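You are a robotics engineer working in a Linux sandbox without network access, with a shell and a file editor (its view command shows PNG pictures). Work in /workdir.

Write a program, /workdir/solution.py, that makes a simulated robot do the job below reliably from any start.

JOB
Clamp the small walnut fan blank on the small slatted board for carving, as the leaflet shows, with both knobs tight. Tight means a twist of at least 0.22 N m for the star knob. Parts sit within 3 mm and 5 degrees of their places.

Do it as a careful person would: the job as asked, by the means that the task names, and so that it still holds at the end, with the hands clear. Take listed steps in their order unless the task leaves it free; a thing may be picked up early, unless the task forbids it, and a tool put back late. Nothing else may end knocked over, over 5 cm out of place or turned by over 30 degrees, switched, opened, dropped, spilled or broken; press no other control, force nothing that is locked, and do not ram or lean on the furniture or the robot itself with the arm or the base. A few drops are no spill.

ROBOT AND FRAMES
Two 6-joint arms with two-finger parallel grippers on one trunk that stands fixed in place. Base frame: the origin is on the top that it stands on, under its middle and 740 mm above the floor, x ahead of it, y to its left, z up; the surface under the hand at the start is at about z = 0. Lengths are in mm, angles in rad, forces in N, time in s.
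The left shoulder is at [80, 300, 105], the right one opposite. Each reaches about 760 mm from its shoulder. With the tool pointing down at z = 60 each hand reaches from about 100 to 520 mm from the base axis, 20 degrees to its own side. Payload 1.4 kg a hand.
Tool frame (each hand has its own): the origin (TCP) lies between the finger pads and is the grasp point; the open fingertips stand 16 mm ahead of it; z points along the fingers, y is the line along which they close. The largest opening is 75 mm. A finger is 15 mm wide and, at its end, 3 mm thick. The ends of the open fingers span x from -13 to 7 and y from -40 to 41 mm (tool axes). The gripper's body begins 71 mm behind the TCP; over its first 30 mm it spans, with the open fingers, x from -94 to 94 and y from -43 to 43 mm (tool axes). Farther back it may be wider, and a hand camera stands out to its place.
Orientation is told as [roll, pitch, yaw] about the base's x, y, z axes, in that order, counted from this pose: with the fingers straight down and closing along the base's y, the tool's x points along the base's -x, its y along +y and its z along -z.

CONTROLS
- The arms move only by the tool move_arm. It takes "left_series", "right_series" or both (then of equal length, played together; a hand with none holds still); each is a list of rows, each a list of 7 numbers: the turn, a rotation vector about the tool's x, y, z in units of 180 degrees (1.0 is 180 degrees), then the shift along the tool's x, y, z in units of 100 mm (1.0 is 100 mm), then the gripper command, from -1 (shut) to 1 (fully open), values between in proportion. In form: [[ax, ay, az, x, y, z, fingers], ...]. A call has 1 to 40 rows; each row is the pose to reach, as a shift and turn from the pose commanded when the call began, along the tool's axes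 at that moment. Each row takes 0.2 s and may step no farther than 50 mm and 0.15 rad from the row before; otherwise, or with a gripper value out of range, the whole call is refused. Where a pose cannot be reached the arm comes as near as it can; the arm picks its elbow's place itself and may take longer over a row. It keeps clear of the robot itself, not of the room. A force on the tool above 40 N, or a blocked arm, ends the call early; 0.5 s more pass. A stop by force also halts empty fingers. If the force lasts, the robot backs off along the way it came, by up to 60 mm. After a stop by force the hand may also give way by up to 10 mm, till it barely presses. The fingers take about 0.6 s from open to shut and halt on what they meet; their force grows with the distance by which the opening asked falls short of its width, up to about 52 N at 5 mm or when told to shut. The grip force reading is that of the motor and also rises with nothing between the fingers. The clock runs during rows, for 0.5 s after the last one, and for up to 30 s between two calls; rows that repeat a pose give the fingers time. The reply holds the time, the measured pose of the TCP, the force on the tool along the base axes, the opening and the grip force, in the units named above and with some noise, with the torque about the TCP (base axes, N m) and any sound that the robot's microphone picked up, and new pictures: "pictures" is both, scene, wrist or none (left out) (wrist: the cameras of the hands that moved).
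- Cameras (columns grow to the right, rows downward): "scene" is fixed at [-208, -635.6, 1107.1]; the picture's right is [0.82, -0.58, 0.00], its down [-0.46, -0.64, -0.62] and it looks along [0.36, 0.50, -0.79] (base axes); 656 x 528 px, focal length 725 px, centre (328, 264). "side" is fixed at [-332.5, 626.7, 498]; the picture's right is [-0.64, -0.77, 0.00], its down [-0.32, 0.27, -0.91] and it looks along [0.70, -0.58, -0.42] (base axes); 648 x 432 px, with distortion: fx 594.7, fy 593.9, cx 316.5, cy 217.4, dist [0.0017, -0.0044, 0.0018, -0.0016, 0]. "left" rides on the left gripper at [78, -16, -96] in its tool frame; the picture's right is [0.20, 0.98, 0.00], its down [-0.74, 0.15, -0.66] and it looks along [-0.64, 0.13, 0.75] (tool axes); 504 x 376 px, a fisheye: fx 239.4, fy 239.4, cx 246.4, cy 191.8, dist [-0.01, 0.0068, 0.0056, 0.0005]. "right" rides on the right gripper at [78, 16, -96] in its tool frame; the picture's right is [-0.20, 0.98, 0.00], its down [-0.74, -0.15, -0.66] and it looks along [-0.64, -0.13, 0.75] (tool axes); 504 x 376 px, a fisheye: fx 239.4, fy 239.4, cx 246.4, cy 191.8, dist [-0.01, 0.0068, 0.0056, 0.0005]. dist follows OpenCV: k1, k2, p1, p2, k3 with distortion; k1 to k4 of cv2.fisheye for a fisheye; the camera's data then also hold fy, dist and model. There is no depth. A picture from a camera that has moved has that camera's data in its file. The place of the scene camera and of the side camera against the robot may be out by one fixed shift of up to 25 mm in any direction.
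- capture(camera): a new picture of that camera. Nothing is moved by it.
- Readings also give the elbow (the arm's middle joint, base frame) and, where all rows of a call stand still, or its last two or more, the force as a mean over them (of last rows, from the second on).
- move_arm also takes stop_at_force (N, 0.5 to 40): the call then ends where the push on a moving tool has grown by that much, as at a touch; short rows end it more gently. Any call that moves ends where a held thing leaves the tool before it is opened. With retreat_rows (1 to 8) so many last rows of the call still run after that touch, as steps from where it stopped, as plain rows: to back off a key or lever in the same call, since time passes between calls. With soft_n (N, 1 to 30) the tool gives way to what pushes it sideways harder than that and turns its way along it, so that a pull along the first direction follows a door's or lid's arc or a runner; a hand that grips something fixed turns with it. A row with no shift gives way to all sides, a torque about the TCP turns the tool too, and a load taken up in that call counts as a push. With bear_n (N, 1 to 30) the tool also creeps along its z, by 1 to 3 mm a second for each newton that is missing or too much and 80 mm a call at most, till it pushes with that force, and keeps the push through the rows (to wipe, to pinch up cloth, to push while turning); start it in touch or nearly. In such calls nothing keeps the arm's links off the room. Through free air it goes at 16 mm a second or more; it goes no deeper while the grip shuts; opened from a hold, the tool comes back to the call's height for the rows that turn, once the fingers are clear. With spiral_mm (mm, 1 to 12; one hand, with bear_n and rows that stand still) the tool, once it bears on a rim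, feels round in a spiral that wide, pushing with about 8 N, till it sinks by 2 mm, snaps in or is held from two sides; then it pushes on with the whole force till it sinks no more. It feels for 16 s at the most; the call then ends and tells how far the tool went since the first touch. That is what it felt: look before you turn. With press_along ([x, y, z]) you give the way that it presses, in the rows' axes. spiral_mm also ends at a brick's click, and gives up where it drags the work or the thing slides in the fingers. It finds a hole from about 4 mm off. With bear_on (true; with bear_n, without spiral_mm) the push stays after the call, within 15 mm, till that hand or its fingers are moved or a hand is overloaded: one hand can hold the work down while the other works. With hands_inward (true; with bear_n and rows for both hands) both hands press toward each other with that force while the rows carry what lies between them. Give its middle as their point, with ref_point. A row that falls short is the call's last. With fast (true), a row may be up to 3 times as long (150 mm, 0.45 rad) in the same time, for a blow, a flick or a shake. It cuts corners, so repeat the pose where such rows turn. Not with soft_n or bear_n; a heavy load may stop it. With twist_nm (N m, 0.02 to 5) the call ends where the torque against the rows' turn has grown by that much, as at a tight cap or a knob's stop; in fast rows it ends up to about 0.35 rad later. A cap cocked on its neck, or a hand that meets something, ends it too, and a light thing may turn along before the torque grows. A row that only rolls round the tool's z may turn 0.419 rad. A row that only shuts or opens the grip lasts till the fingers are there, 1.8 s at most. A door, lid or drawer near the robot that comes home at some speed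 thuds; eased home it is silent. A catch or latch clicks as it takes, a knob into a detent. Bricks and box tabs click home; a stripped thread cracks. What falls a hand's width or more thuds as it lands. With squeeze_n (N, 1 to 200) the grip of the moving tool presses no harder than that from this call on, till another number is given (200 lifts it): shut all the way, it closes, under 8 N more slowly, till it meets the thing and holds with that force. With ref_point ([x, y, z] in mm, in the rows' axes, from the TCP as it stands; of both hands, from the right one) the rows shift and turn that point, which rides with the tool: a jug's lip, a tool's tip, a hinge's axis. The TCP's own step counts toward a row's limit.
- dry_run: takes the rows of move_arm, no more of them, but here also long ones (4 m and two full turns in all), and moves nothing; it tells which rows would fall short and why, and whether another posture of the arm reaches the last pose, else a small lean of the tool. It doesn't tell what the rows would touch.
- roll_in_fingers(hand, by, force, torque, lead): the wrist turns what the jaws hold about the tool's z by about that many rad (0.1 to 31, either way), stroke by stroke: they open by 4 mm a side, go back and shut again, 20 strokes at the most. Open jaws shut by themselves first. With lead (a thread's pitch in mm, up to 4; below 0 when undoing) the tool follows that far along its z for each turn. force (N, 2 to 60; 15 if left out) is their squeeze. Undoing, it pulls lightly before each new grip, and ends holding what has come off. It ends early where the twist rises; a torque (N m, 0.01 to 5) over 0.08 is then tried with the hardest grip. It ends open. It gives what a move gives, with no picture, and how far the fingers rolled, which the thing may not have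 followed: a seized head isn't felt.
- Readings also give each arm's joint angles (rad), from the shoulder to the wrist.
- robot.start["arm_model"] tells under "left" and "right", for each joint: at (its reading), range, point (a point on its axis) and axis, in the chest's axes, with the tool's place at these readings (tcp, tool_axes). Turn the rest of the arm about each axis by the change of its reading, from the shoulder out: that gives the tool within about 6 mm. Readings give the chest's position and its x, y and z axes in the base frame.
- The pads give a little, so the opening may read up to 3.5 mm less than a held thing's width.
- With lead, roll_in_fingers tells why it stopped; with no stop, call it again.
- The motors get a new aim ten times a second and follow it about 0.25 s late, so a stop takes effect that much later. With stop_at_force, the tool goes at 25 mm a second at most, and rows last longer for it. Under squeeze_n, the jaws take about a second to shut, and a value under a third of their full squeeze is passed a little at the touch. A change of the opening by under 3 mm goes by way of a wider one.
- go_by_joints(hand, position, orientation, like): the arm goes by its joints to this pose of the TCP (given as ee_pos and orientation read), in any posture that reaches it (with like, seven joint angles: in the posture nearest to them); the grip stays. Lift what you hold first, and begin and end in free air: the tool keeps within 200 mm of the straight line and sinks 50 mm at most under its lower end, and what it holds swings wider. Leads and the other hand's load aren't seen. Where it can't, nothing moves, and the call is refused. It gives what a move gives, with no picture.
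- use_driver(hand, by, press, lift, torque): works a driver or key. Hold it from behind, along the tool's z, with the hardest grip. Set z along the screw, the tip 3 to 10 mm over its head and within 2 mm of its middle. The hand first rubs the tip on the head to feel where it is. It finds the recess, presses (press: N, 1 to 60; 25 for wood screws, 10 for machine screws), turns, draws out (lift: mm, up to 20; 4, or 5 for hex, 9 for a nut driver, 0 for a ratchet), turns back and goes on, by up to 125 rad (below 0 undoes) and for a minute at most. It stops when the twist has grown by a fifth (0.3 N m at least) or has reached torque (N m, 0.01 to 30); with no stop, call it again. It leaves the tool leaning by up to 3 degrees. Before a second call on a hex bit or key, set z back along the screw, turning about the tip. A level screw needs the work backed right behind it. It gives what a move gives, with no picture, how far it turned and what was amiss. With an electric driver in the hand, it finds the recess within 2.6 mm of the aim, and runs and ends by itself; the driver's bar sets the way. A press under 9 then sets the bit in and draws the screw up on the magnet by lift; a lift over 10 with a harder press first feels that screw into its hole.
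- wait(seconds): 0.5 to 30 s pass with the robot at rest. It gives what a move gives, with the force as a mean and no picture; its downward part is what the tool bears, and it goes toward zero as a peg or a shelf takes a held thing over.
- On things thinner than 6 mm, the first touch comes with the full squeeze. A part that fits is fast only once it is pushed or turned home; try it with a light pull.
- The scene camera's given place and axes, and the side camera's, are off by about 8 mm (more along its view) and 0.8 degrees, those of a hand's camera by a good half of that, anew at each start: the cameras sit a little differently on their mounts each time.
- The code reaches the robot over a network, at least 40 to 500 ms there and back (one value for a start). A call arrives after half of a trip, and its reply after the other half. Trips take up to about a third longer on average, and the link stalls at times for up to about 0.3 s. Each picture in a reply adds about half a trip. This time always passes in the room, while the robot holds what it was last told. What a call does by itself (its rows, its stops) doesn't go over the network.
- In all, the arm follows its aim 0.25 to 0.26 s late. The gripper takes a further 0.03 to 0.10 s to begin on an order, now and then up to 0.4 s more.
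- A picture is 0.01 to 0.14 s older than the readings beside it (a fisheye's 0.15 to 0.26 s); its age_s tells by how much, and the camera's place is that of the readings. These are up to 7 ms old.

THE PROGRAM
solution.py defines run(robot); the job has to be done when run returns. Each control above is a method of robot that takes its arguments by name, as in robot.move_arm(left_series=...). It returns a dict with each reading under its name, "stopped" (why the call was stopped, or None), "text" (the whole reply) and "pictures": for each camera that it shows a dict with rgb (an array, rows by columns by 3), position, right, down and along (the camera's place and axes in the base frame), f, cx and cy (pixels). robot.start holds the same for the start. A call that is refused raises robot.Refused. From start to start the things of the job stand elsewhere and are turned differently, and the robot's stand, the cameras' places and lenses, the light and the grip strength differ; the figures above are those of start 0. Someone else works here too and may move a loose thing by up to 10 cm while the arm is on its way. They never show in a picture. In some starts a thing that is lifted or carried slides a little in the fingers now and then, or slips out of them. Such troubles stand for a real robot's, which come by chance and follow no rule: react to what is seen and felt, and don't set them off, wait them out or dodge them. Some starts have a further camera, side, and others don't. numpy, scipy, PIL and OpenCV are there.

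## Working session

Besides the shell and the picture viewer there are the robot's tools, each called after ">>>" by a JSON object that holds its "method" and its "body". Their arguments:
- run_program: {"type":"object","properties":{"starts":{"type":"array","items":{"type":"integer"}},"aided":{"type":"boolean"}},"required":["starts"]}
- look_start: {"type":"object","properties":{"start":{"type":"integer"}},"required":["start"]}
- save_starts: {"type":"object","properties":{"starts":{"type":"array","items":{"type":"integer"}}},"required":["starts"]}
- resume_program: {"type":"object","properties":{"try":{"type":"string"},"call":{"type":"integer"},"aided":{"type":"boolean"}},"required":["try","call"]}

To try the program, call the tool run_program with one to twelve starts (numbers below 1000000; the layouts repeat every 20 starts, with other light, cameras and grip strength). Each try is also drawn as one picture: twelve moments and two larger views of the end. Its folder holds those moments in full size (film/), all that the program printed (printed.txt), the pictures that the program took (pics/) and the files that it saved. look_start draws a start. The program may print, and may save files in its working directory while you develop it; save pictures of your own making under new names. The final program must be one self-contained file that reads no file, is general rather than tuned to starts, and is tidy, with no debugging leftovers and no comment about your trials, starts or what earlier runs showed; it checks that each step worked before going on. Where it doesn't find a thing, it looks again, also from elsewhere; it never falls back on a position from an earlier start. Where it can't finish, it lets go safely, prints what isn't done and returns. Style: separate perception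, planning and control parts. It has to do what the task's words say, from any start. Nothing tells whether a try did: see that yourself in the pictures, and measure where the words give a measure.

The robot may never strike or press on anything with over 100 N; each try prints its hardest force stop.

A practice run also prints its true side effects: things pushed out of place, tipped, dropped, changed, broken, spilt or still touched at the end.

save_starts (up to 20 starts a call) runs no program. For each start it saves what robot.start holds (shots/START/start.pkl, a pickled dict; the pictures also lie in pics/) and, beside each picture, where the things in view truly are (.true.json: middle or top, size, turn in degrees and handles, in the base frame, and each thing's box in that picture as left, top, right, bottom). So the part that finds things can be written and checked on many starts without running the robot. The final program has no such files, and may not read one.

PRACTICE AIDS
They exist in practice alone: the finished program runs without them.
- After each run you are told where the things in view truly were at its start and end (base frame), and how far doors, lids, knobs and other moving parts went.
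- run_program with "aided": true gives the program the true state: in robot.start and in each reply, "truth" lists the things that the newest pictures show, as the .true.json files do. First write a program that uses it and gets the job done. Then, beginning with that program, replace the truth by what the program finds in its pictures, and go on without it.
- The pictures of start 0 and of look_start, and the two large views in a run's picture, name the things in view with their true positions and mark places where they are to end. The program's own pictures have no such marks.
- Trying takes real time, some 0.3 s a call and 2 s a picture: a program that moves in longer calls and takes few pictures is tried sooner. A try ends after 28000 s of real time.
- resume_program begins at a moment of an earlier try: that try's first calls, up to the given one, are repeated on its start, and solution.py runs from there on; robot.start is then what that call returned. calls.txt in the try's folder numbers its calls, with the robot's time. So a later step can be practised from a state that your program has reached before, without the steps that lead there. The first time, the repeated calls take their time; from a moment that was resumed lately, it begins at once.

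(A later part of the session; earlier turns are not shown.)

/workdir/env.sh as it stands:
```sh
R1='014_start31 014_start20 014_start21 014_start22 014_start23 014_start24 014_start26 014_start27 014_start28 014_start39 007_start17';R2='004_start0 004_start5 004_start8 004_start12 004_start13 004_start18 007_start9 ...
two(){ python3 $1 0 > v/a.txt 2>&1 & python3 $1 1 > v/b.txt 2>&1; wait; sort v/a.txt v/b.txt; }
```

```bash
cd /workdir && cmp solution.py exp/solution032.py && echo same && wc -l solution.py
```

```text
same
2580 solution.py
```

>>> {"method": "run_program", "body": {"starts": [540,541,543,544,545,546,547,548]}}

```text
start 540: the program ran to its end; ended at 1200 s after 723 calls; force stops 0; side effects: none; picture: runs/033_start540/film.png
truly, at the start (base frame, mm): small slatted board middle [350.0, 30.0, 34.0], turned -90.0 degrees; small walnut fan blank middle [398.0, 320.0, 20.0], turned -90.0 degrees; pine bench dog middle [247.0, 252.0, 19.0], turned 138.0 degrees; pine bench dog middle [194.0, 375.0, 19.0], turned -38.0 degrees; pine bench dog middle [216.0, 134.0, 19.0], turned -46.0 degrees; hold-down clamp middle [400.0, -305.0, 20.0], turned 156.0 degrees; hold-down clamp middle [202.0, -174.0, 8.0], turned 168.0 degrees; star knob middle [233.0, -318.0, 13.0], turned 64.0 degrees; star knob middle [382.0, -228.0, 22.0], turned -114.0 degrees; blank board middle [360.0, 320.0, 14.0], turned -90.0 degrees; clamp board middle [353.0, -259.0, 16.0], turned -92.0 degrees; green t-shirt middle [408.0, -460.0, 44.0], its own corners (two of the hem, then the upper outer ends) [[400.0, -366.0, 3.0], [427.0, -470.0, 2.0], [279.0, -379.0, 12.0], [467.0, -391.0, 1.0]], the middle of its top edge [376.0, -570.0, 4.0],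 12% lying open; blue duster middle [284.0, 524.0, 15.0], its own corners [[260.0, 517.0, 6.0], [215.0, 492.0, 1.0], [394.0, 495.0, 1.0], [390.0, 620.0, 1.0]], 35% lying open; yellow duster middle [601.0, 471.0, 17.0], its own corners [[516.0, 501.0, 1.0], [499.0, 463.0, 1.0], [676.0, 467.0, 1.0], [649.0, 538.0, 3.0]], 29% lying open; clamping leaflet middle [600.0, 76.0, 133.0], turned -89.0 degrees
truly, at the end (base frame, mm): small slatted board middle [350.0, 30.0, 34.0], turned -90.0 degrees; small walnut fan blank middle [346.0, 32.0, 38.0], turned -90.0 degrees; pine bench dog middle [385.0, -40.0, 28.0], turned -152.0 degrees; pine bench dog middle [409.0, 30.0, 28.0], turned 106.0 degrees; pine bench dog middle [385.0, 100.0, 28.0], turned 30.0 degrees; hold-down clamp middle [329.0, 138.0, 44.0], turned -91.0 degrees; hold-down clamp middle [328.0, -77.0, 44.0], turned 90.0 degrees; star knob middle [327.0, -82.0, 74.0], turned 58.0 degrees; star knob middle [328.0, 143.0, 74.0], turned -177.0 degrees; green t-shirt middle [408.0, -460.0, 44.0], its own corners (two of the hem, then the upper outer ends) [[400.0, -366.0, 3.0], [427.0, -470.0, 2.0], [279.0, -379.0, 12.0], [467.0, -391.0, 1.0]], the middle of its top edge [376.0, -570.0, 4.0], 12% lying open; blank board middle [360.0, 320.0, 14.0], turned -90.0 degrees; blue duster middle [284.0, 524.0, 15.0], its own corners [[260.0, 517.0, 6.0], [215.0, 492.0, 1.0], [394.0, 495.0, 1.0], [390.0, 620.0, 1.0]], 35% lying open; clamp board middle [353.0, -259.0, 16.0], turned -92.0 degrees; yellow duster middle [601.0, 471.0, 17.0], its own corners [[516.0, 501.0, 1.0], [499.0, 463.0, 1.0], [676.0, 467.0, 1.0], [649.0, 538.0, 3.0]], 29% lying open
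Setback: the clamp is not where it was
Setback: the star knob is not where it was
Setback: the star knob is not where it was
The blank is clamped and both knobs are tight.

start 541: the program ran to its end; ended at 1138 s after 611 calls; force stops 0; side effects: none; picture: runs/033_start541/film.png
truly, at the start (base frame, mm): small slatted board middle [350.0, 180.0, 34.0], turned -90.0 degrees; small walnut fan blank middle [495.0, 493.0, 18.0], turned -166.0 degrees; pine bench dog middle [251.0, 577.0, 19.0], turned 89.0 degrees; pine bench dog middle [196.0, 499.0, 19.0], turned -65.0 degrees; pine bench dog middle [469.0, 195.0, 19.0], turned -39.0 degrees; hold-down clamp middle [215.0, 83.0, 8.0], turned 49.0 degrees; hold-down clamp middle [210.0, -115.0, 8.0], turned -59.0 degrees; star knob middle [466.0, -66.0, 13.0], turned -97.0 degrees; star knob middle [428.0, -135.0, 14.0], turned -130.0 degrees; green t-shirt middle [408.0, -310.0, 43.0], its own corners (two of the hem, then the upper outer ends) [[400.0, -216.0, 3.0], [427.0, -320.0, 2.0], [278.0, -230.0, 12.0], [467.0, -241.0, 1.0]], the middle of its top edge [376.0, -420.0, 4.0], 12% lying open; blank board middle [361.0, 477.0, 14.0], turned -89.0 degrees; clamp board middle [336.0, -105.0, 16.0], turned -84.0 degrees; clamping leaflet middle [605.0, 180.0, 133.0], turned -90.0 degrees; yellow duster middle [606.0, 621.0, 18.0], its own corners [[516.0, 651.0, 1.0], [503.0, 599.0, 1.0], [708.0, 597.0, 1.0], [640.0, 694.0, 4.0]], 32% lying open; blue duster middle [284.0, 674.0, 15.0], its own corners [[260.0, 667.0, 6.0], [215.0, 642.0, 1.0], [394.0, 645.0, 1.0], [390.0, 770.0, 1.0]], 35% lying open
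truly, at the end (base frame, mm): small slatted board middle [350.0, 180.0, 34.0], turned -90.0 degrees; small walnut fan blank middle [347.0, 179.0, 38.0], turned -91.0 degrees; pine bench dog middle [409.0, 180.0, 28.0], turned 16.0 degrees; pine bench dog middle [385.0, 250.0, 28.0], turned 44.0 degrees; pine bench dog middle [385.0, 110.0, 28.0], turned -53.0 degrees; hold-down clamp middle [327.0, 287.0, 44.0], turned -91.0 degrees; hold-down clamp middle [326.0, 72.0, 44.0], turned 90.0 degrees; star knob middle [328.0, 293.0, 74.0], turned 166.0 degrees; star knob middle [327.0, 67.0, 74.0], turned -143.0 degrees; green t-shirt middle [408.0, -310.0, 42.0], its own corners (two of the hem, then the upper outer ends) [[400.0, -216.0, 3.0], [427.0, -320.0, 2.0], [278.0, -231.0, 12.0], [467.0, -241.0, 1.0]], the middle of its top edge [376.0, -420.0, 4.0], 12% lying open; blank board middle [361.0, 477.0, 14.0], turned -89.0 degrees; blue duster middle [284.0, 674.0, 15.0], its own corners [[260.0, 667.0, 6.0], [214.0, 641.0, 1.0], [394.0, 645.0, 1.0], [390.0, 770.0, 1.0]], 35% lying open; clamp board middle [336.0, -105.0, 16.0], turned -84.0 degrees; clamping leaflet middle [605.0, 180.0, 133.0], turned -90.0 degrees
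The blank is clamped and both knobs are tight.

start 543: the program ran to its end; ended at 1540 s after 771 calls; force stops 0; side effects: none; picture: runs/033_start543/film.png
truly, at the start (base frame, mm): small slatted board middle [350.0, -70.0, 34.0], turned -90.0 degrees; small walnut fan blank middle [419.0, 225.0, 20.0], turned 171.0 degrees; pine bench dog middle [246.0, 208.0, 19.0], turned -160.0 degrees; pine bench dog middle [207.0, 17.0, 19.0], turned -65.0 degrees; pine bench dog middle [252.0, 282.0, 19.0], turned -122.0 degrees; hold-down clamp middle [457.0, -358.0, 11.0], turned -72.0 degrees; hold-down clamp middle [209.0, -450.0, 8.0], turned -158.0 degrees; star knob middle [193.0, -340.0, 13.0], turned 42.0 degrees; star knob middle [320.0, -320.0, 22.0], turned -72.0 degrees; clamp board middle [340.0, -355.0, 16.0], turned -90.0 degrees; blank board middle [360.0, 220.0, 14.0], turned -90.0 degrees; blue duster middle [284.0, 424.0, 15.0], its own corners [[260.0, 417.0, 6.0], [215.0, 392.0, 1.0], [394.0, 395.0, 1.0], [390.0, 520.0, 1.0]], 35% lying open; yellow duster middle [601.0, 371.0, 17.0], its own corners [[516.0, 401.0, 1.0], [499.0, 363.0, 1.0], [676.0, 367.0, 1.0], [649.0, 438.0, 3.0]], 29% lying open; clamping leaflet middle [578.0, -89.0, 133.0], turned -90.0 degrees; green t-shirt middle [408.0, -560.0, 44.0], its own corners (two of the hem, then the upper outer ends) [[400.0, -466.0, 3.0], [427.0, -570.0, 2.0], [279.0, -479.0, 12.0], [467.0, -491.0, 1.0]], the middle of its top edge [376.0, -670.0, 4.0], 12% lying open
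truly, at the end (base frame, mm): small slatted board middle [351.0, -69.0, 34.0], turned -91.0 degrees; small walnut fan blank middle [348.0, -69.0, 38.0], turned -91.0 degrees; pine bench dog middle [386.0, 0.0, 28.0], turned 50.0 degrees; pine bench dog middle [385.0, -139.0, 28.0], turned 107.0 degrees; pine bench dog middle [410.0, -70.0, 28.0], turned 74.0 degrees; hold-down clamp middle [329.0, 39.0, 44.0], turned -91.0 degrees; hold-down clamp middle [327.0, -176.0, 44.0], turned 90.0 degrees; star knob middle [329.0, 44.0, 74.0], turned -1.0 degrees; star knob middle [327.0, -182.0, 74.0], turned 161.0 degrees; blue duster middle [284.0, 424.0, 15.0], its own corners [[260.0, 417.0, 6.0], [215.0, 392.0, 1.0], [394.0, 395.0, 1.0], [390.0, 520.0, 1.0]], 35% lying open; clamp board middle [340.0, -355.0, 16.0], turned -90.0 degrees; green t-shirt middle [408.0, -560.0, 44.0], its own corners (two of the hem, then the upper outer ends) [[400.0, -466.0, 3.0], [427.0, -570.0, 2.0], [279.0, -479.0, 12.0], [467.0, -491.0, 1.0]], the middle of its top edge [376.0, -670.0, 4.0], 12% lying open; blank board middle [360.0, 220.0, 14.0], turned -90.0 degrees; yellow duster middle [601.0, 371.0, 17.0], its own corners [[516.0, 401.0, 1.0], [499.0, 363.0, 1.0], [676.0, 367.0, 1.0], [649.0, 438.0, 3.0]], 29% lying open
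Setback: the clamp does not sit in its place
The blank is clamped and both knobs are tight.

start 544: the program ran to its end; ended at 1028 s after 666 calls; force stops 0; side effects: none; picture: runs/033_start544/film.png
truly, at the start (base frame, mm): small slatted board middle [350.0, -70.0, 34.0], turned -90.0 degrees; small walnut fan blank middle [397.0, 235.0, 20.0], turned -90.0 degrees; pine bench dog middle [290.0, 174.0, 29.0], turned 106.0 degrees; pine bench dog middle [223.0, 3.0, 19.0], turned 140.0 degrees; pine bench dog middle [243.0, 240.0, 19.0], turned 131.0 degrees; hold-down clamp middle [425.0, -418.0, 13.0], turned -2.0 degrees; hold-down clamp middle [199.0, -382.0, 8.0], turned 177.0 degrees; star knob middle [475.0, -323.0, 13.0], turned 49.0 degrees; star knob middle [214.0, -459.0, 13.0], turned 153.0 degrees; blank board middle [359.0, 235.0, 14.0], turned -90.0 degrees; clamp board middle [340.0, -355.0, 16.0], turned -90.0 degrees; blue duster middle [284.0, 424.0, 15.0], its own corners [[260.0, 417.0, 6.0], [215.0, 392.0, 1.0], [394.0, 395.0, 1.0], [390.0, 520.0, 1.0]], 35% lying open; yellow duster middle [601.0, 371.0, 17.0], its own corners [[516.0, 401.0, 1.0], [499.0, 363.0, 1.0], [676.0, 367.0, 1.0], [649.0, 438.0, 3.0]], 29% lying open; green t-shirt middle [408.0, -560.0, 44.0], its own corners (two of the hem, then the upper outer ends) [[400.0, -466.0, 3.0], [427.0, -570.0, 2.0], [279.0, -479.0, 12.0], [467.0, -491.0, 1.0]], the middle of its top edge [376.0, -670.0, 4.0], 12% lying open; clamping leaflet middle [582.0, -70.0, 133.0], turned -90.0 degrees; folded green t-shirt middle [474.0, -484.0, -271.0], turned -89.0 degrees
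truly, at the end (base frame, mm): small slatted board middle [351.0, -70.0, 34.0], turned -90.0 degrees; small walnut fan blank middle [348.0, -69.0, 38.0], turned -89.0 degrees; pine bench dog middle [385.0, 0.0, 28.0], turned 45.0 degrees; pine bench dog middle [386.0, -140.0, 28.0], turned 103.0 degrees; pine bench dog middle [410.0, -70.0, 28.0], turned -35.0 degrees; hold-down clamp middle [329.0, -177.0, 44.0], turned 88.0 degrees; hold-down clamp middle [328.0, 38.0, 44.0], turned -90.0 degrees; star knob middle [328.0, 43.0, 74.0], turned -101.0 degrees; star knob middle [328.0, -183.0, 74.0], turned 157.0 degrees; blue duster middle [284.0, 424.0, 15.0], its own corners [[260.0, 417.0, 6.0], [215.0, 392.0, 1.0], [394.0, 395.0, 1.0], [390.0, 520.0, 1.0]], 35% lying open; clamp board middle [340.0, -355.0, 16.0], turned -90.0 degrees; blank board middle [359.0, 235.0, 14.0], turned -90.0 degrees; green t-shirt middle [408.0, -560.0, 44.0], its own corners (two of the hem, then the upper outer ends) [[400.0, -466.0, 3.0], [427.0, -570.0, 2.0], [279.0, -479.0, 12.0], [467.0, -491.0, 1.0]], the middle of its top edge [376.0, -670.0, 4.0], 12% lying open; yellow duster middle [601.0, 371.0, 17.0], its own corners [[516.0, 401.0, 1.0], [499.0, 363.0, 1.0], [676.0, 367.0, 1.0], [649.0, 438.0, 3.0]], 29% lying open
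The blank is clamped and both knobs are tight.

start 545: the program ran to its end; ended at 1288 s after 771 calls; force stops 0; side effects: none; picture: runs/033_start545/film.png
truly, at the start (base frame, mm): small slatted board middle [350.0, 30.0, 34.0], turned -90.0 degrees; small walnut fan blank middle [398.0, 320.0, 20.0], turned -90.0 degrees; pine bench dog middle [171.0, 218.0, 12.0], turned 138.0 degrees; pine bench dog middle [217.0, 131.0, 19.0], turned -124.0 degrees; pine bench dog middle [214.0, 48.0, 19.0], turned -34.0 degrees; hold-down clamp middle [198.0, -194.0, 8.0], turned -151.0 degrees; hold-down clamp middle [472.0, -114.0, 8.0], turned 97.0 degrees; star knob middle [218.0, -307.0, 13.0], turned 161.0 degrees; star knob middle [401.0, -202.0, 22.0], turned -6.0 degrees; blank board middle [360.0, 320.0, 14.0], turned -90.0 degrees; clamp board middle [356.0, -254.0, 16.0], turned -86.0 degrees; green t-shirt middle [408.0, -460.0, 44.0], its own corners (two of the hem, then the upper outer ends) [[400.0, -366.0, 3.0], [427.0, -470.0, 2.0], [279.0, -379.0, 12.0], [467.0, -391.0, 1.0]], the middle of its top edge [376.0, -570.0, 4.0], 12% lying open; clamping leaflet middle [605.0, 156.0, 133.0], turned -91.0 degrees; blue duster middle [284.0, 524.0, 15.0], its own corners [[260.0, 517.0, 6.0], [215.0, 492.0, 1.0], [394.0, 495.0, 1.0], [390.0, 620.0, 1.0]], 35% lying open; yellow duster middle [601.0, 471.0, 17.0], its own corners [[516.0, 501.0, 1.0], [499.0, 463.0, 1.0], [676.0, 467.0, 1.0], [649.0, 538.0, 3.0]], 29% lying open; folded green t-shirt middle [474.0, -384.0, -271.0], turned -89.0 degrees
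truly, at the end (base frame, mm): small slatted board middle [350.0, 31.0, 34.0], turned -90.0 degrees; small walnut fan blank middle [346.0, 31.0, 38.0], turned -90.0 degrees; pine bench dog middle [384.0, -39.0, 28.0], turned -6.0 degrees; pine bench dog middle [384.0, 100.0, 28.0], turned 100.0 degrees; pine bench dog middle [409.0, 31.0, 28.0], turned 136.0 degrees; hold-down clamp middle [328.0, -77.0, 44.0], turned 90.0 degrees; hold-down clamp middle [328.0, 138.0, 44.0], turned -90.0 degrees; star knob middle [327.0, 144.0, 74.0], turned -130.0 degrees; star knob middle [327.0, -82.0, 74.0], turned -131.0 degrees; green t-shirt middle [408.0, -460.0, 44.0], its own corners (two of the hem, then the upper outer ends) [[400.0, -366.0, 3.0], [427.0, -470.0, 2.0], [279.0, -379.0, 12.0], [467.0, -391.0, 1.0]], the middle of its top edge [376.0, -570.0, 4.0], 12% lying open; blank board middle [360.0, 320.0, 14.0], turned -90.0 degrees; blue duster middle [284.0, 524.0, 15.0], its own corners [[260.0, 517.0, 6.0], [215.0, 492.0, 1.0], [394.0, 495.0, 1.0], [390.0, 620.0, 1.0]], 35% lying open; clamp board middle [356.0, -254.0, 16.0], turned -86.0 degrees; yellow duster middle [601.0, 471.0, 17.0], its own corners [[516.0, 501.0, 1.0], [499.0, 463.0, 1.0], [676.0, 467.0, 1.0], [649.0, 538.0, 3.0]], 29% lying open; clamping leaflet middle [605.0, 156.0, 133.0], turned -91.0 degrees
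truly, parts that move: mailer front wall turns from 90 (shut) to 0 (open) degrees: 0 at the start, 0 to 0 on the way, 0 at the end
Setback: the star knob is not between the fingers as it should be
The blank is clamped and both knobs are tight.

start 546: the program ran to its end; ended at 939 s after 608 calls; force stops 0; side effects: none; picture: runs/033_start546/film.png
truly, at the start (base frame, mm): small slatted board middle [300.0, -8.0, 34.0], turned 3.0 degrees; small walnut fan blank middle [400.0, 313.0, 20.0], turned -92.0 degrees; pine bench dog middle [217.0, 399.0, 19.0], turned -160.0 degrees; pine bench dog middle [223.0, 340.0, 19.0], turned 112.0 degrees; pine bench dog middle [198.0, 195.0, 19.0], turned -145.0 degrees; hold-down clamp middle [475.0, -216.0, 8.0], turned 24.0 degrees; hold-down clamp middle [383.0, -197.0, 17.0], turned 166.0 degrees; star knob middle [227.0, -164.0, 13.0], turned 172.0 degrees; star knob middle [231.0, -248.0, 13.0], turned -25.0 degrees; blank board middle [362.0, 314.0, 14.0], turned -92.0 degrees; clamp board middle [360.0, -242.0, 16.0], turned -81.0 degrees; green t-shirt middle [408.0, -460.0, 44.0], its own corners (two of the hem, then the upper outer ends) [[400.0, -366.0, 3.0], [427.0, -470.0, 2.0], [279.0, -379.0, 12.0], [467.0, -391.0, 1.0]], the middle of its top edge [376.0, -570.0, 4.0], 12% lying open; blue duster middle [284.0, 524.0, 15.0], its own corners [[260.0, 517.0, 6.0], [215.0, 492.0, 1.0], [394.0, 495.0, 1.0], [390.0, 620.0, 1.0]], 35% lying open; yellow duster middle [601.0, 471.0, 17.0], its own corners [[516.0, 501.0, 1.0], [499.0, 463.0, 1.0], [676.0, 467.0, 1.0], [649.0, 538.0, 3.0]], 29% lying open; clamping leaflet middle [589.0, 73.0, 133.0], turned -87.0 degrees
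truly, at the end (base frame, mm): small slatted board middle [300.0, -7.0, 34.0], turned 3.0 degrees; small walnut fan blank middle [300.0, -11.0, 38.0], turned 3.0 degrees; pine bench dog middle [229.0, 24.0, 28.0], turned 149.0 degrees; pine bench dog middle [367.0, 31.0, 28.0], turned 109.0 degrees; pine bench dog middle [297.0, 52.0, 28.0], turned -104.0 degrees; hold-down clamp middle [194.0, -35.0, 44.0], turned 3.0 degrees; hold-down clamp middle [409.0, -25.0, 44.0], turned -176.0 degrees; star knob middle [188.0, -36.0, 74.0], turned 134.0 degrees; star knob middle [414.0, -24.0, 74.0], turned 117.0 degrees; green t-shirt middle [408.0, -460.0, 44.0], its own corners (two of the hem, then the upper outer ends) [[400.0, -366.0, 3.0], [427.0, -470.0, 2.0], [279.0, -379.0, 12.0], [467.0, -391.0, 1.0]], the middle of its top edge [376.0, -570.0, 4.0], 12% lying open; blank board middle [362.0, 314.0, 14.0], turned -92.0 degrees; blue duster middle [284.0, 524.0, 15.0], its own corners [[260.0, 517.0, 6.0], [215.0, 492.0, 1.0], [394.0, 495.0, 1.0], [390.0, 620.0, 1.0]], 35% lying open; clamp board middle [360.0, -242.0, 16.0], turned -81.0 degrees; yellow duster middle [601.0, 471.0, 17.0], its own corners [[516.0, 501.0, 1.0], [499.0, 463.0, 1.0], [676.0, 467.0, 1.0], [649.0, 538.0, 3.0]], 29% lying open
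The blank is clamped and both knobs are tight.

start 547: the program ran to its end; ended at 1211 s after 717 calls; force stops 0; side effects: none; picture: runs/033_start547/film.png
truly, at the start (base frame, mm): small slatted board middle [312.0, -162.0, 34.0], turned 178.0 degrees; small walnut fan blank middle [393.0, 107.0, 20.0], turned -92.0 degrees; pine bench dog middle [205.0, 130.0, 19.0], turned -95.0 degrees; pine bench dog middle [212.0, 55.0, 19.0], turned -57.0 degrees; pine bench dog middle [480.0, 156.0, 19.0], turned -22.0 degrees; hold-down clamp middle [219.0, -350.0, 8.0], turned -97.0 degrees; hold-down clamp middle [213.0, -433.0, 8.0], turned 24.0 degrees; star knob middle [417.0, -346.0, 13.0], turned 36.0 degrees; star knob middle [451.0, -478.0, 13.0], turned -83.0 degrees; blue duster middle [284.0, 324.0, 15.0], its own corners [[260.0, 317.0, 6.0], [215.0, 292.0, 1.0], [394.0, 295.0, 1.0], [390.0, 420.0, 1.0]], 35% lying open; clamp board middle [340.0, -455.0, 16.0], turned -90.0 degrees; blank board middle [355.0, 108.0, 14.0], turned -92.0 degrees; clamping leaflet middle [596.0, -176.0, 133.0], turned -89.0 degrees; yellow duster middle [601.0, 271.0, 17.0], its own corners [[516.0, 301.0, 1.0], [499.0, 263.0, 1.0], [676.0, 267.0, 1.0], [649.0, 338.0, 3.0]], 29% lying open; green t-shirt middle [408.0, -660.0, 44.0], its own corners (two of the hem, then the upper outer ends) [[400.0, -566.0, 3.0], [427.0, -670.0, 2.0], [279.0, -579.0, 12.0], [467.0, -591.0, 1.0]], the middle of its top edge [376.0, -770.0, 4.0], 12% lying open
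truly, at the end (base frame, mm): small slatted board middle [311.0, -162.0, 34.0], turned 177.0 degrees; small walnut fan blank middle [312.0, -158.0, 38.0], turned 178.0 degrees; pine bench dog middle [308.0, -220.0, 28.0], turned -147.0 degrees; pine bench dog middle [379.0, -199.0, 28.0], turned 49.0 degrees; pine bench dog middle [240.0, -193.0, 28.0], turned -77.0 degrees; hold-down clamp middle [419.0, -143.0, 44.0], turned 176.0 degrees; hold-down clamp middle [205.0, -135.0, 44.0], turned -3.0 degrees; star knob middle [199.0, -134.0, 74.0], turned -60.0 degrees; star knob middle [425.0, -144.0, 74.0], turned -160.0 degrees; blue duster middle [284.0, 324.0, 15.0], its own corners [[260.0, 317.0, 6.0], [215.0, 292.0, 1.0], [394.0, 295.0, 1.0], [390.0, 420.0, 1.0]], 35% lying open; clamp board middle [340.0, -455.0, 16.0], turned -90.0 degrees; green t-shirt middle [408.0, -660.0, 44.0], its own corners (two of the hem, then the upper outer ends) [[400.0, -566.0, 3.0], [427.0, -670.0, 2.0], [279.0, -579.0, 12.0], [467.0, -591.0, 1.0]], the middle of its top edge [376.0, -770.0, 4.0], 12% lying open; blank board middle [355.0, 108.0, 14.0], turned -92.0 degrees; clamping leaflet middle [596.0, -176.0, 133.0], turned -89.0 degrees; yellow duster middle [601.0, 271.0, 17.0], its own corners [[516.0, 301.0, 1.0], [499.0, 263.0, 1.0], [676.0, 267.0, 1.0], [649.0, 338.0, 3.0]], 29% lying open
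Setback: the bench dog is not where it was
The blank is clamped and both knobs are tight.

start 548: the program ran to its end; ended at 1080 s after 675 calls; force stops 0; side effects: none; picture: runs/033_start548/film.png
truly, at the start (base frame, mm): small slatted board middle [348.0, 27.0, 34.0], turned -88.0 degrees; small walnut fan blank middle [456.0, 337.0, 19.0], turned 168.0 degrees; pine bench dog middle [353.0, 346.0, 28.0], turned -3.0 degrees; pine bench dog middle [196.0, 254.0, 19.0], turned 120.0 degrees; pine bench dog middle [218.0, 119.0, 19.0], turned 129.0 degrees; hold-down clamp middle [222.0, -263.0, 8.0], turned 71.0 degrees; hold-down clamp middle [170.0, -156.0, 8.0], turned 104.0 degrees; star knob middle [454.0, -306.0, 13.0], turned 35.0 degrees; star knob middle [340.0, -182.0, 22.0], turned -47.0 degrees; blank board middle [346.0, 316.0, 14.0], turned -89.0 degrees; clamp board middle [340.0, -255.0, 16.0], turned -90.0 degrees; green t-shirt middle [408.0, -460.0, 44.0], its own corners (two of the hem, then the upper outer ends) [[400.0, -366.0, 3.0], [427.0, -470.0, 2.0], [279.0, -379.0, 12.0], [467.0, -391.0, 1.0]], the middle of its top edge [376.0, -570.0, 4.0], 12% lying open; blue duster middle [284.0, 524.0, 15.0], its own corners [[260.0, 517.0, 6.0], [215.0, 492.0, 1.0], [394.0, 495.0, 1.0], [390.0, 620.0, 1.0]], 35% lying open; yellow duster middle [601.0, 471.0, 17.0], its own corners [[516.0, 501.0, 1.0], [499.0, 463.0, 1.0], [676.0, 467.0, 1.0], [649.0, 538.0, 3.0]], 29% lying open; clamping leaflet middle [579.0, 13.0, 133.0], turned -88.0 degrees; folded green t-shirt middle [474.0, -384.0, -271.0], turned -89.0 degrees
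truly, at the end (base frame, mm): small slatted board middle [348.0, 27.0, 34.0], turned -89.0 degrees; small walnut fan blank middle [344.0, 27.0, 38.0], turned -89.0 degrees; pine bench dog middle [384.0, -42.0, 28.0], turned 106.0 degrees; pine bench dog middle [406.0, 28.0, 28.0], turned -54.0 degrees; pine bench dog middle [380.0, 97.0, 28.0], turned -5.0 degrees; hold-down clamp middle [322.0, 133.0, 44.0], turned -89.0 degrees; hold-down clamp middle [328.0, -81.0, 44.0], turned 91.0 degrees; star knob middle [322.0, 139.0, 74.0], turned -59.0 degrees; star knob middle [328.0, -87.0, 74.0], turned -130.0 degrees; green t-shirt middle [408.0, -460.0, 44.0], its own corners (two of the hem, then the upper outer ends) [[400.0, -366.0, 3.0], [427.0, -470.0, 2.0], [279.0, -379.0, 12.0], [467.0, -391.0, 1.0]], the middle of its top edge [376.0, -570.0, 4.0], 12% lying open; blank board middle [346.0, 316.0, 14.0], turned -89.0 degrees; blue duster middle [284.0, 524.0, 15.0], its own corners [[260.0, 517.0, 6.0], [215.0, 492.0, 1.0], [394.0, 495.0, 1.0], [390.0, 620.0, 1.0]], 35% lying open; clamp board middle [340.0, -255.0, 16.0], turned -90.0 degrees; yellow duster middle [601.0, 471.0, 17.0], its own corners [[516.0, 501.0, 1.0], [499.0, 463.0, 1.0], [676.0, 467.0, 1.0], [649.0, 538.0, 3.0]], 29% lying open
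The blank is clamped and both knobs are tight.
```

```bash
cd /workdir; ls runs/033_start540 | head; for s in 540 543 545 547; do echo "== $s"; cat runs/033_start$s/printed.txt; done; echo; tail -25 runs/033_start543/calls.txt | cut -c1-260
```

```text
calls.txt
film
film.png
pics
printed.txt
solution.py
== 540
Setback: the clamp is not where it was
Setback: the star knob is not where it was
Setback: the star knob is not where it was
The blank is clamped and both knobs are tight.
== 543
Setback: the clamp does not sit in its place
The blank is clamped and both knobs are tight.
== 545
Setback: the star knob is not between the fingers as it should be
The blank is clamped and both knobs are tight.
== 547
Setback: the bench dog is not where it was
The blank is clamped and both knobs are tight.

747 1483.7 s wait
748 1485.0 s move_arm
749 1490.4 s move_arm
750 1493.3 s move_arm
751 1495.1 s move_arm
752 1496.8 s move_arm
753 1498.2 s wait
754 1499.5 s move_arm
755 1501.6 s move_arm
756 1503.0 s wait
757 1503.4 s capture
758 1507.4 s move_arm
759 1508.5 s go_by_joints
760 1514.1 s move_arm
761 1515.6 s move_arm
762 1517.0 s wait
763 1517.4 s capture
764 1523.6 s move_arm
765 1526.9 s move_arm
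766 1528.3 s wait
767 1528.7 s capture
768 1531.6 s move_arm
769 1533.0 s wait
770 1533.4 s capture
771 1540.1 s move_arm
```

View /workdir/runs/033_start543/film.png

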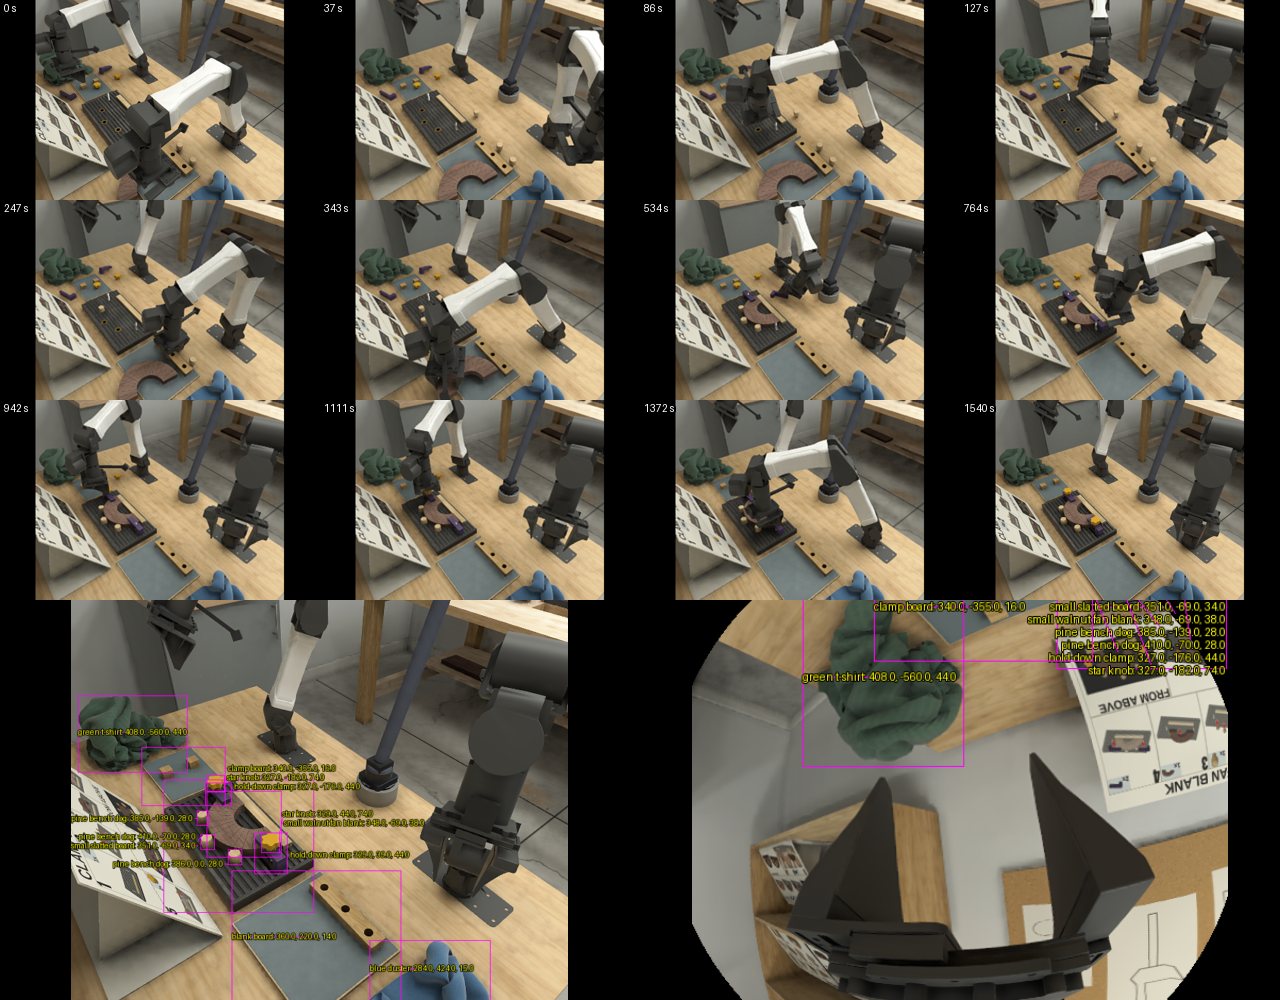

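```bash
cd /workdir && . ./env.sh; cat mont.py | head -40; for s in 540 543 545 547; do echo "== $s"; ls runs/033_start$s/pics | grep png | tr '\n' ' ' | cut -c1-3000; echo; done
```

```text
import sys
from PIL import Image, ImageDraw
def mont(files,out,cols=3,scale=1.0,labels=None):
    ims=[Image.open(f).convert('RGB') if isinstance(f,str) else Image.fromarray(f) for f in files]
    w=int(max(i.width for i in ims)*scale);h=int(max(i.height for i in ims)*scale)
    rows=(len(ims)+cols-1)//cols
    M=Image.new('RGB',(w*cols,h*rows))
    for k,i in enumerate(ims):
        if scale!=1: i=i.resize((int(i.width*scale),int(i.height*scale)),Image.LANCZOS)
        l=labels[k] if labels else (files[k][-22:] if isinstance(files[k],str) else str(k))
        ImageDraw.Draw(i).text((3,3),str(l),fill=(0,255,0))
        M.paste(i,((k%cols)*w,(k//cols)*h))
    M.save(out)
if __name__=='__main__':
    mont(sys.argv[4:],sys.argv[1],int(sys.argv[2]),float(sys.argv[3]))
== 540
000_left.png 000_right.png 000_scene.png 000_side.png 008_left.png 012_left.png 015_left.png 019_left.png 022_left.png 026_left.png 029_left.png 035_right.png 038_right.png 042_right.png 045_right.png 049_right.png 052_right.png 056_right.png 061_left.png 064_left.png 069_left.png 073_left.png 076_left.png 084_right.png 088_right.png 091_right.png 095_right.png 098_right.png 104_left.png 109_left.png 115_left.png 118_left.png 130_left.png 133_left.png 139_left.png 146_left.png 149_left.png 160_left.png 165_left.png 170_left.png 176_left.png 179_left.png 190_left.png 193_left.png 198_left.png 204_left.png 207_left.png 221_left.png 229_left.png 234_left.png 239_right.png 245_right.png 250_right.png 253_right.png 264_right.png 268_right.png 273_right.png 278_right.png 282_right.png 286_right.png 289_right.png 293_right.png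 298_right.png 303_right.png 315_right.png 318_right.png 322_right.png 325_right.png 329_right.png 334_right.png 339_right.png 351_right.png 354_right.png 357_right.png 360_right.png 365_right.png 370_right.png 375_right.png 378_right.png 389_right.png 394_left.png 398_left.png 401_left.png 408_right.png 413_right.png 419_right.png 422_right.png 436_right.png 440_right.png 445_right.png 562_right.png 565_right.png 569_right.png 572_right.png 577_right.png 580_right.png 583_right.png 588_right.png 593_right.png 596_right.png 599_right.png 602_right.png 606_right.png 611_right.png 616_right.png 619_right.png 631_right.png 636_left.png 642_left.png 765_left.png 768_left.png 772_left.png 776_left.png 

== 543
000_left.png 000_right.png 000_scene.png 000_side.png 008_left.png 012_left.png 016_left.png 019_left.png 023_left.png 027_left.png 030_left.png 036_right.png 040_right.png 043_right.png 047_right.png 051_right.png 054_right.png 058_right.png 064_left.png 068_left.png 071_left.png 077_left.png 081_left.png 089_right.png 093_right.png 098_right.png 101_right.png 105_right.png 110_right.png 115_right.png 123_right.png 126_right.png 137_right.png 143_left.png 148_left.png 154_left.png 157_left.png 172_left.png 175_left.png 181_left.png 188_left.png 191_left.png 202_left.png 205_left.png 210_left.png 216_left.png 219_left.png 236_left.png 242_left.png 247_right.png 252_right.png 258_right.png 261_right.png 278_right.png 283_right.png 288_right.png 294_right.png 304_right.png 307_right.png 311_right.png 314_right.png 318_right.png 323_right.png 328_right.png 340_left.png 343_left.png 346_left.png 349_left.png 356_right.png 361_right.png 366_right.png 376_right.png 379_right.png 383_right.png 386_right.png 391_right.png 396_right.png 401_right.png 404_right.png 415_right.png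 420_left.png 423_left.png 426_left.png 431_left.png 434_left.png 437_left.png 441_left.png 445_left.png 448_left.png 451_left.png 457_right.png 462_right.png 468_right.png 471_right.png 487_right.png 490_right.png 495_right.png 498_right.png 501_right.png 506_right.png 511_right.png 514_right.png 528_right.png 533_right.png 538_right.png 653_right.png 656_right.png 661_right.png 667_right.png 670_right.png 683_right.png 688_left.png 693_left.png 817_left.png 823_right.png 828_right.png 831_right.png 

== 545
000_left.png 000_right.png 000_scene.png 000_side.png 008_left.png 012_left.png 015_left.png 019_left.png 022_left.png 026_left.png 029_left.png 034_right.png 038_right.png 041_right.png 045_right.png 048_right.png 052_right.png 055_right.png 061_left.png 064_left.png 068_left.png 073_left.png 077_left.png 085_right.png 089_right.png 093_right.png 096_right.png 100_right.png 105_left.png 110_left.png 116_left.png 120_left.png 131_left.png 136_left.png 141_left.png 148_left.png 151_left.png 162_left.png 168_left.png 173_left.png 179_left.png 189_left.png 192_left.png 195_left.png 200_left.png 204_left.png 209_left.png 214_left.png 226_right.png 229_right.png 233_right.png 236_right.png 241_right.png 246_right.png 251_right.png 254_right.png 268_right.png 275_left.png 280_left.png 285_left.png 288_left.png 299_left.png 304_left.png 309_right.png 315_right.png 320_right.png 323_right.png 334_right.png 337_right.png 342_right.png 349_right.png 359_left.png 362_left.png 367_left.png 370_left.png 373_left.png 378_left.png 383_left.png 386_left.png 397_left.png 401_left.png 405_left.png 409_left.png 415_right.png 420_right.png 425_right.png 429_right.png 442_right.png 447_right.png 453_right.png 567_right.png 570_right.png 576_right.png 584_right.png 587_right.png 590_right.png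 593_right.png 597_right.png 602_right.png 607_right.png 617_left.png 620_left.png 624_left.png 628_left.png 631_left.png 636_left.png 642_left.png 651_left.png 654_left.png 659_left.png 662_left.png 666_left.png 671_left.png 676_left.png 679_left.png 692_left.png 697_left.png 702_left.png 815_left.png 818_left.png 822_left.png 825_left.png 

== 547
000_left.png 000_right.png 000_scene.png 000_side.png 008_left.png 012_left.png 015_left.png 019_left.png 022_left.png 026_left.png 030_left.png 035_right.png 038_right.png 042_right.png 045_right.png 049_right.png 053_right.png 056_right.png 062_left.png 066_left.png 070_left.png 074_left.png 077_left.png 084_right.png 088_right.png 091_right.png 096_right.png 100_right.png 105_right.png 111_left.png 114_left.png 118_left.png 121_left.png 128_right.png 134_right.png 139_right.png 143_right.png 154_right.png 159_left.png 165_left.png 170_left.png 174_left.png 187_left.png 190_left.png 207_left.png 212_left.png 217_left.png 222_left.png 232_left.png 235_left.png 239_left.png 242_left.png 249_right.png 254_right.png 261_right.png 264_right.png 278_right.png 281_right.png 286_right.png 292_right.png 295_right.png 305_right.png 310_right.png 314_right.png 319_right.png 331_right.png 335_right.png 340_right.png 345_right.png 348_right.png 359_right.png 363_right.png 368_right.png 374_right.png 377_right.png 390_right.png 394_right.png 399_right.png 402_right.png 405_right.png 410_right.png 423_right.png 426_right.png 430_right.png 433_right.png 437_right.png 442_right.png 447_right.png 450_right.png 464_right.png 468_right.png 473_right.png 589_right.png 592_right.png 597_right.png 602_right.png 605_right.png 619_right.png 623_right.png 628_right.png 761_right.png 764_right.png 768_right.png 771_right.png 
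```

```bash
cd /workdir && grep -nEi "open\(|pickle|np\.load|imread|imwrite|truth|aided|debug|TODO|start [0-9]|trial|earlier run|run [0-9]" solution.py; echo ---; grep -n "print(" solution.py; echo ---; grep -nE "^(import|from) " solution.py; echo ---; python3 -m pyflakes solution.py 2>&1 | head; grep -nE "^# |^class " solution.py | head -80; sed -n 1,30p solution.py
```

```text
---
2565:                print(f"Setback: {mishap}")
2572:                print(f"Setback while withdrawing: {mishap}")
2580:    print(f"Not done: {'; '.join(undone)}." if undone else "The blank is clamped and both knobs are tight.")
---
8:import itertools
9:from dataclasses import dataclass, replace
10:from functools import cache, cached_property, partial
12:import cv2
13:import numpy as np
14:from scipy import ndimage
15:from scipy.spatial import ConvexHull
16:from scipy.spatial.transform import Rotation
---
python3.13: No module named pyflakes
18:# =============================================================================
19:# Geometry: rigid poses and the arms' kinematics (mm, rad)
20:# =============================================================================
149:# =============================================================================
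150:# Models: the colours and shapes of the things and of the gripper
151:# =============================================================================
153:# Bounds of log(R/G), log(B/G) and log brightness, all against the bench top.
172:class Solid:
229:class Shape:
306:# The board's frame: x along the fence, y from the fence toward the bushes, z from the bench.
426:class Kind:
482:# =============================================================================
483:# Perception: pictures, and fitting shapes to them
484:# =============================================================================
528:class View:
619:class Trace:
676:class Fit:
747:# =============================================================================
748:# Perception: where the arms, their cameras and the board truly are
749:# =============================================================================
766:class ArmModel:
848:class Sighting:
864:# How far a view may be out (mm, rad), how far edges are then looked for (px), and the favour that this finds.
876:class Calibration:
938:# =============================================================================
939:# Perception: finding the things on the bench
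940:# =============================================================================
953:class Terrain:
1356:# =============================================================================
1357:# Planning: free room, routes through it and places to look from
1358:# =============================================================================
1360:# Joint angles of the left arm while the other one works; the right arm mirrors them.
1362:# Balls that cover the shut left hand: the centre in the tool's frame, the radius, and the way it goes as the hand opens.
1366:# Points on the motor that stands out ahead of the wrist, in the wrist's frame.
1491:# =============================================================================
1492:# Planning: how to hold a part, and where to set it down for another hold
1493:# =============================================================================
1502:class Grasp:
1629:class Transfer:
1645:class TransferPlanner:
1722:class Stroke:
1740:# =============================================================================
1741:# Control: moving one arm
1742:# =============================================================================
1748:class Mishap(Exception):
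1767:class Arm:
1901:# =============================================================================
1902:# The job: looking round
1903:# =============================================================================
1905:# Joint angles of the left arm; the right arm mirrors them.
1909:# What is added to them in turn, so that each sweep looks from other places than the one before.
1915:class Part:
1934:class Workshop:
2128:# =============================================================================
2129:# The job: handling one part
2130:# =============================================================================
2133:# Offsets at which a hole is tried: along the pads, where a held part's place is least sure, and across them.
2137:class Handling:
2397:# =============================================================================
2398:# The job: its steps in the leaflet's order
2399:# =============================================================================
2405:class Job:
"""Clamps the small walnut fan blank on the small slatted board, as the leaflet shows.

The steps are: three bench dogs into the brass bushes, the blank between the dogs and the
fence, a clamp on each stud with its toe on the blank, and a star knob screwed tight on each
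clamp. All things are found with the hands' cameras, by fitting their shapes to the pictures.
"""

import itertools
from dataclasses import dataclass, replace
from functools import cache, cached_property, partial

import cv2
import numpy as np
from scipy import ndimage
from scipy.spatial import ConvexHull
from scipy.spatial.transform import Rotation

# =============================================================================
# Geometry: rigid poses and the arms' kinematics (mm, rad)
# =============================================================================

HANDS = ("left", "right")
OTHER_HAND = {"left": "right", "right": "left"}
SIDE = {"left": 1.0, "right": -1.0}
EX, EY, EZ = np.eye(3)
TOOL_DOWN = np.diag([-1.0, 1.0, -1.0])


def unit(v):
    v = np.asarray(v, float)
```

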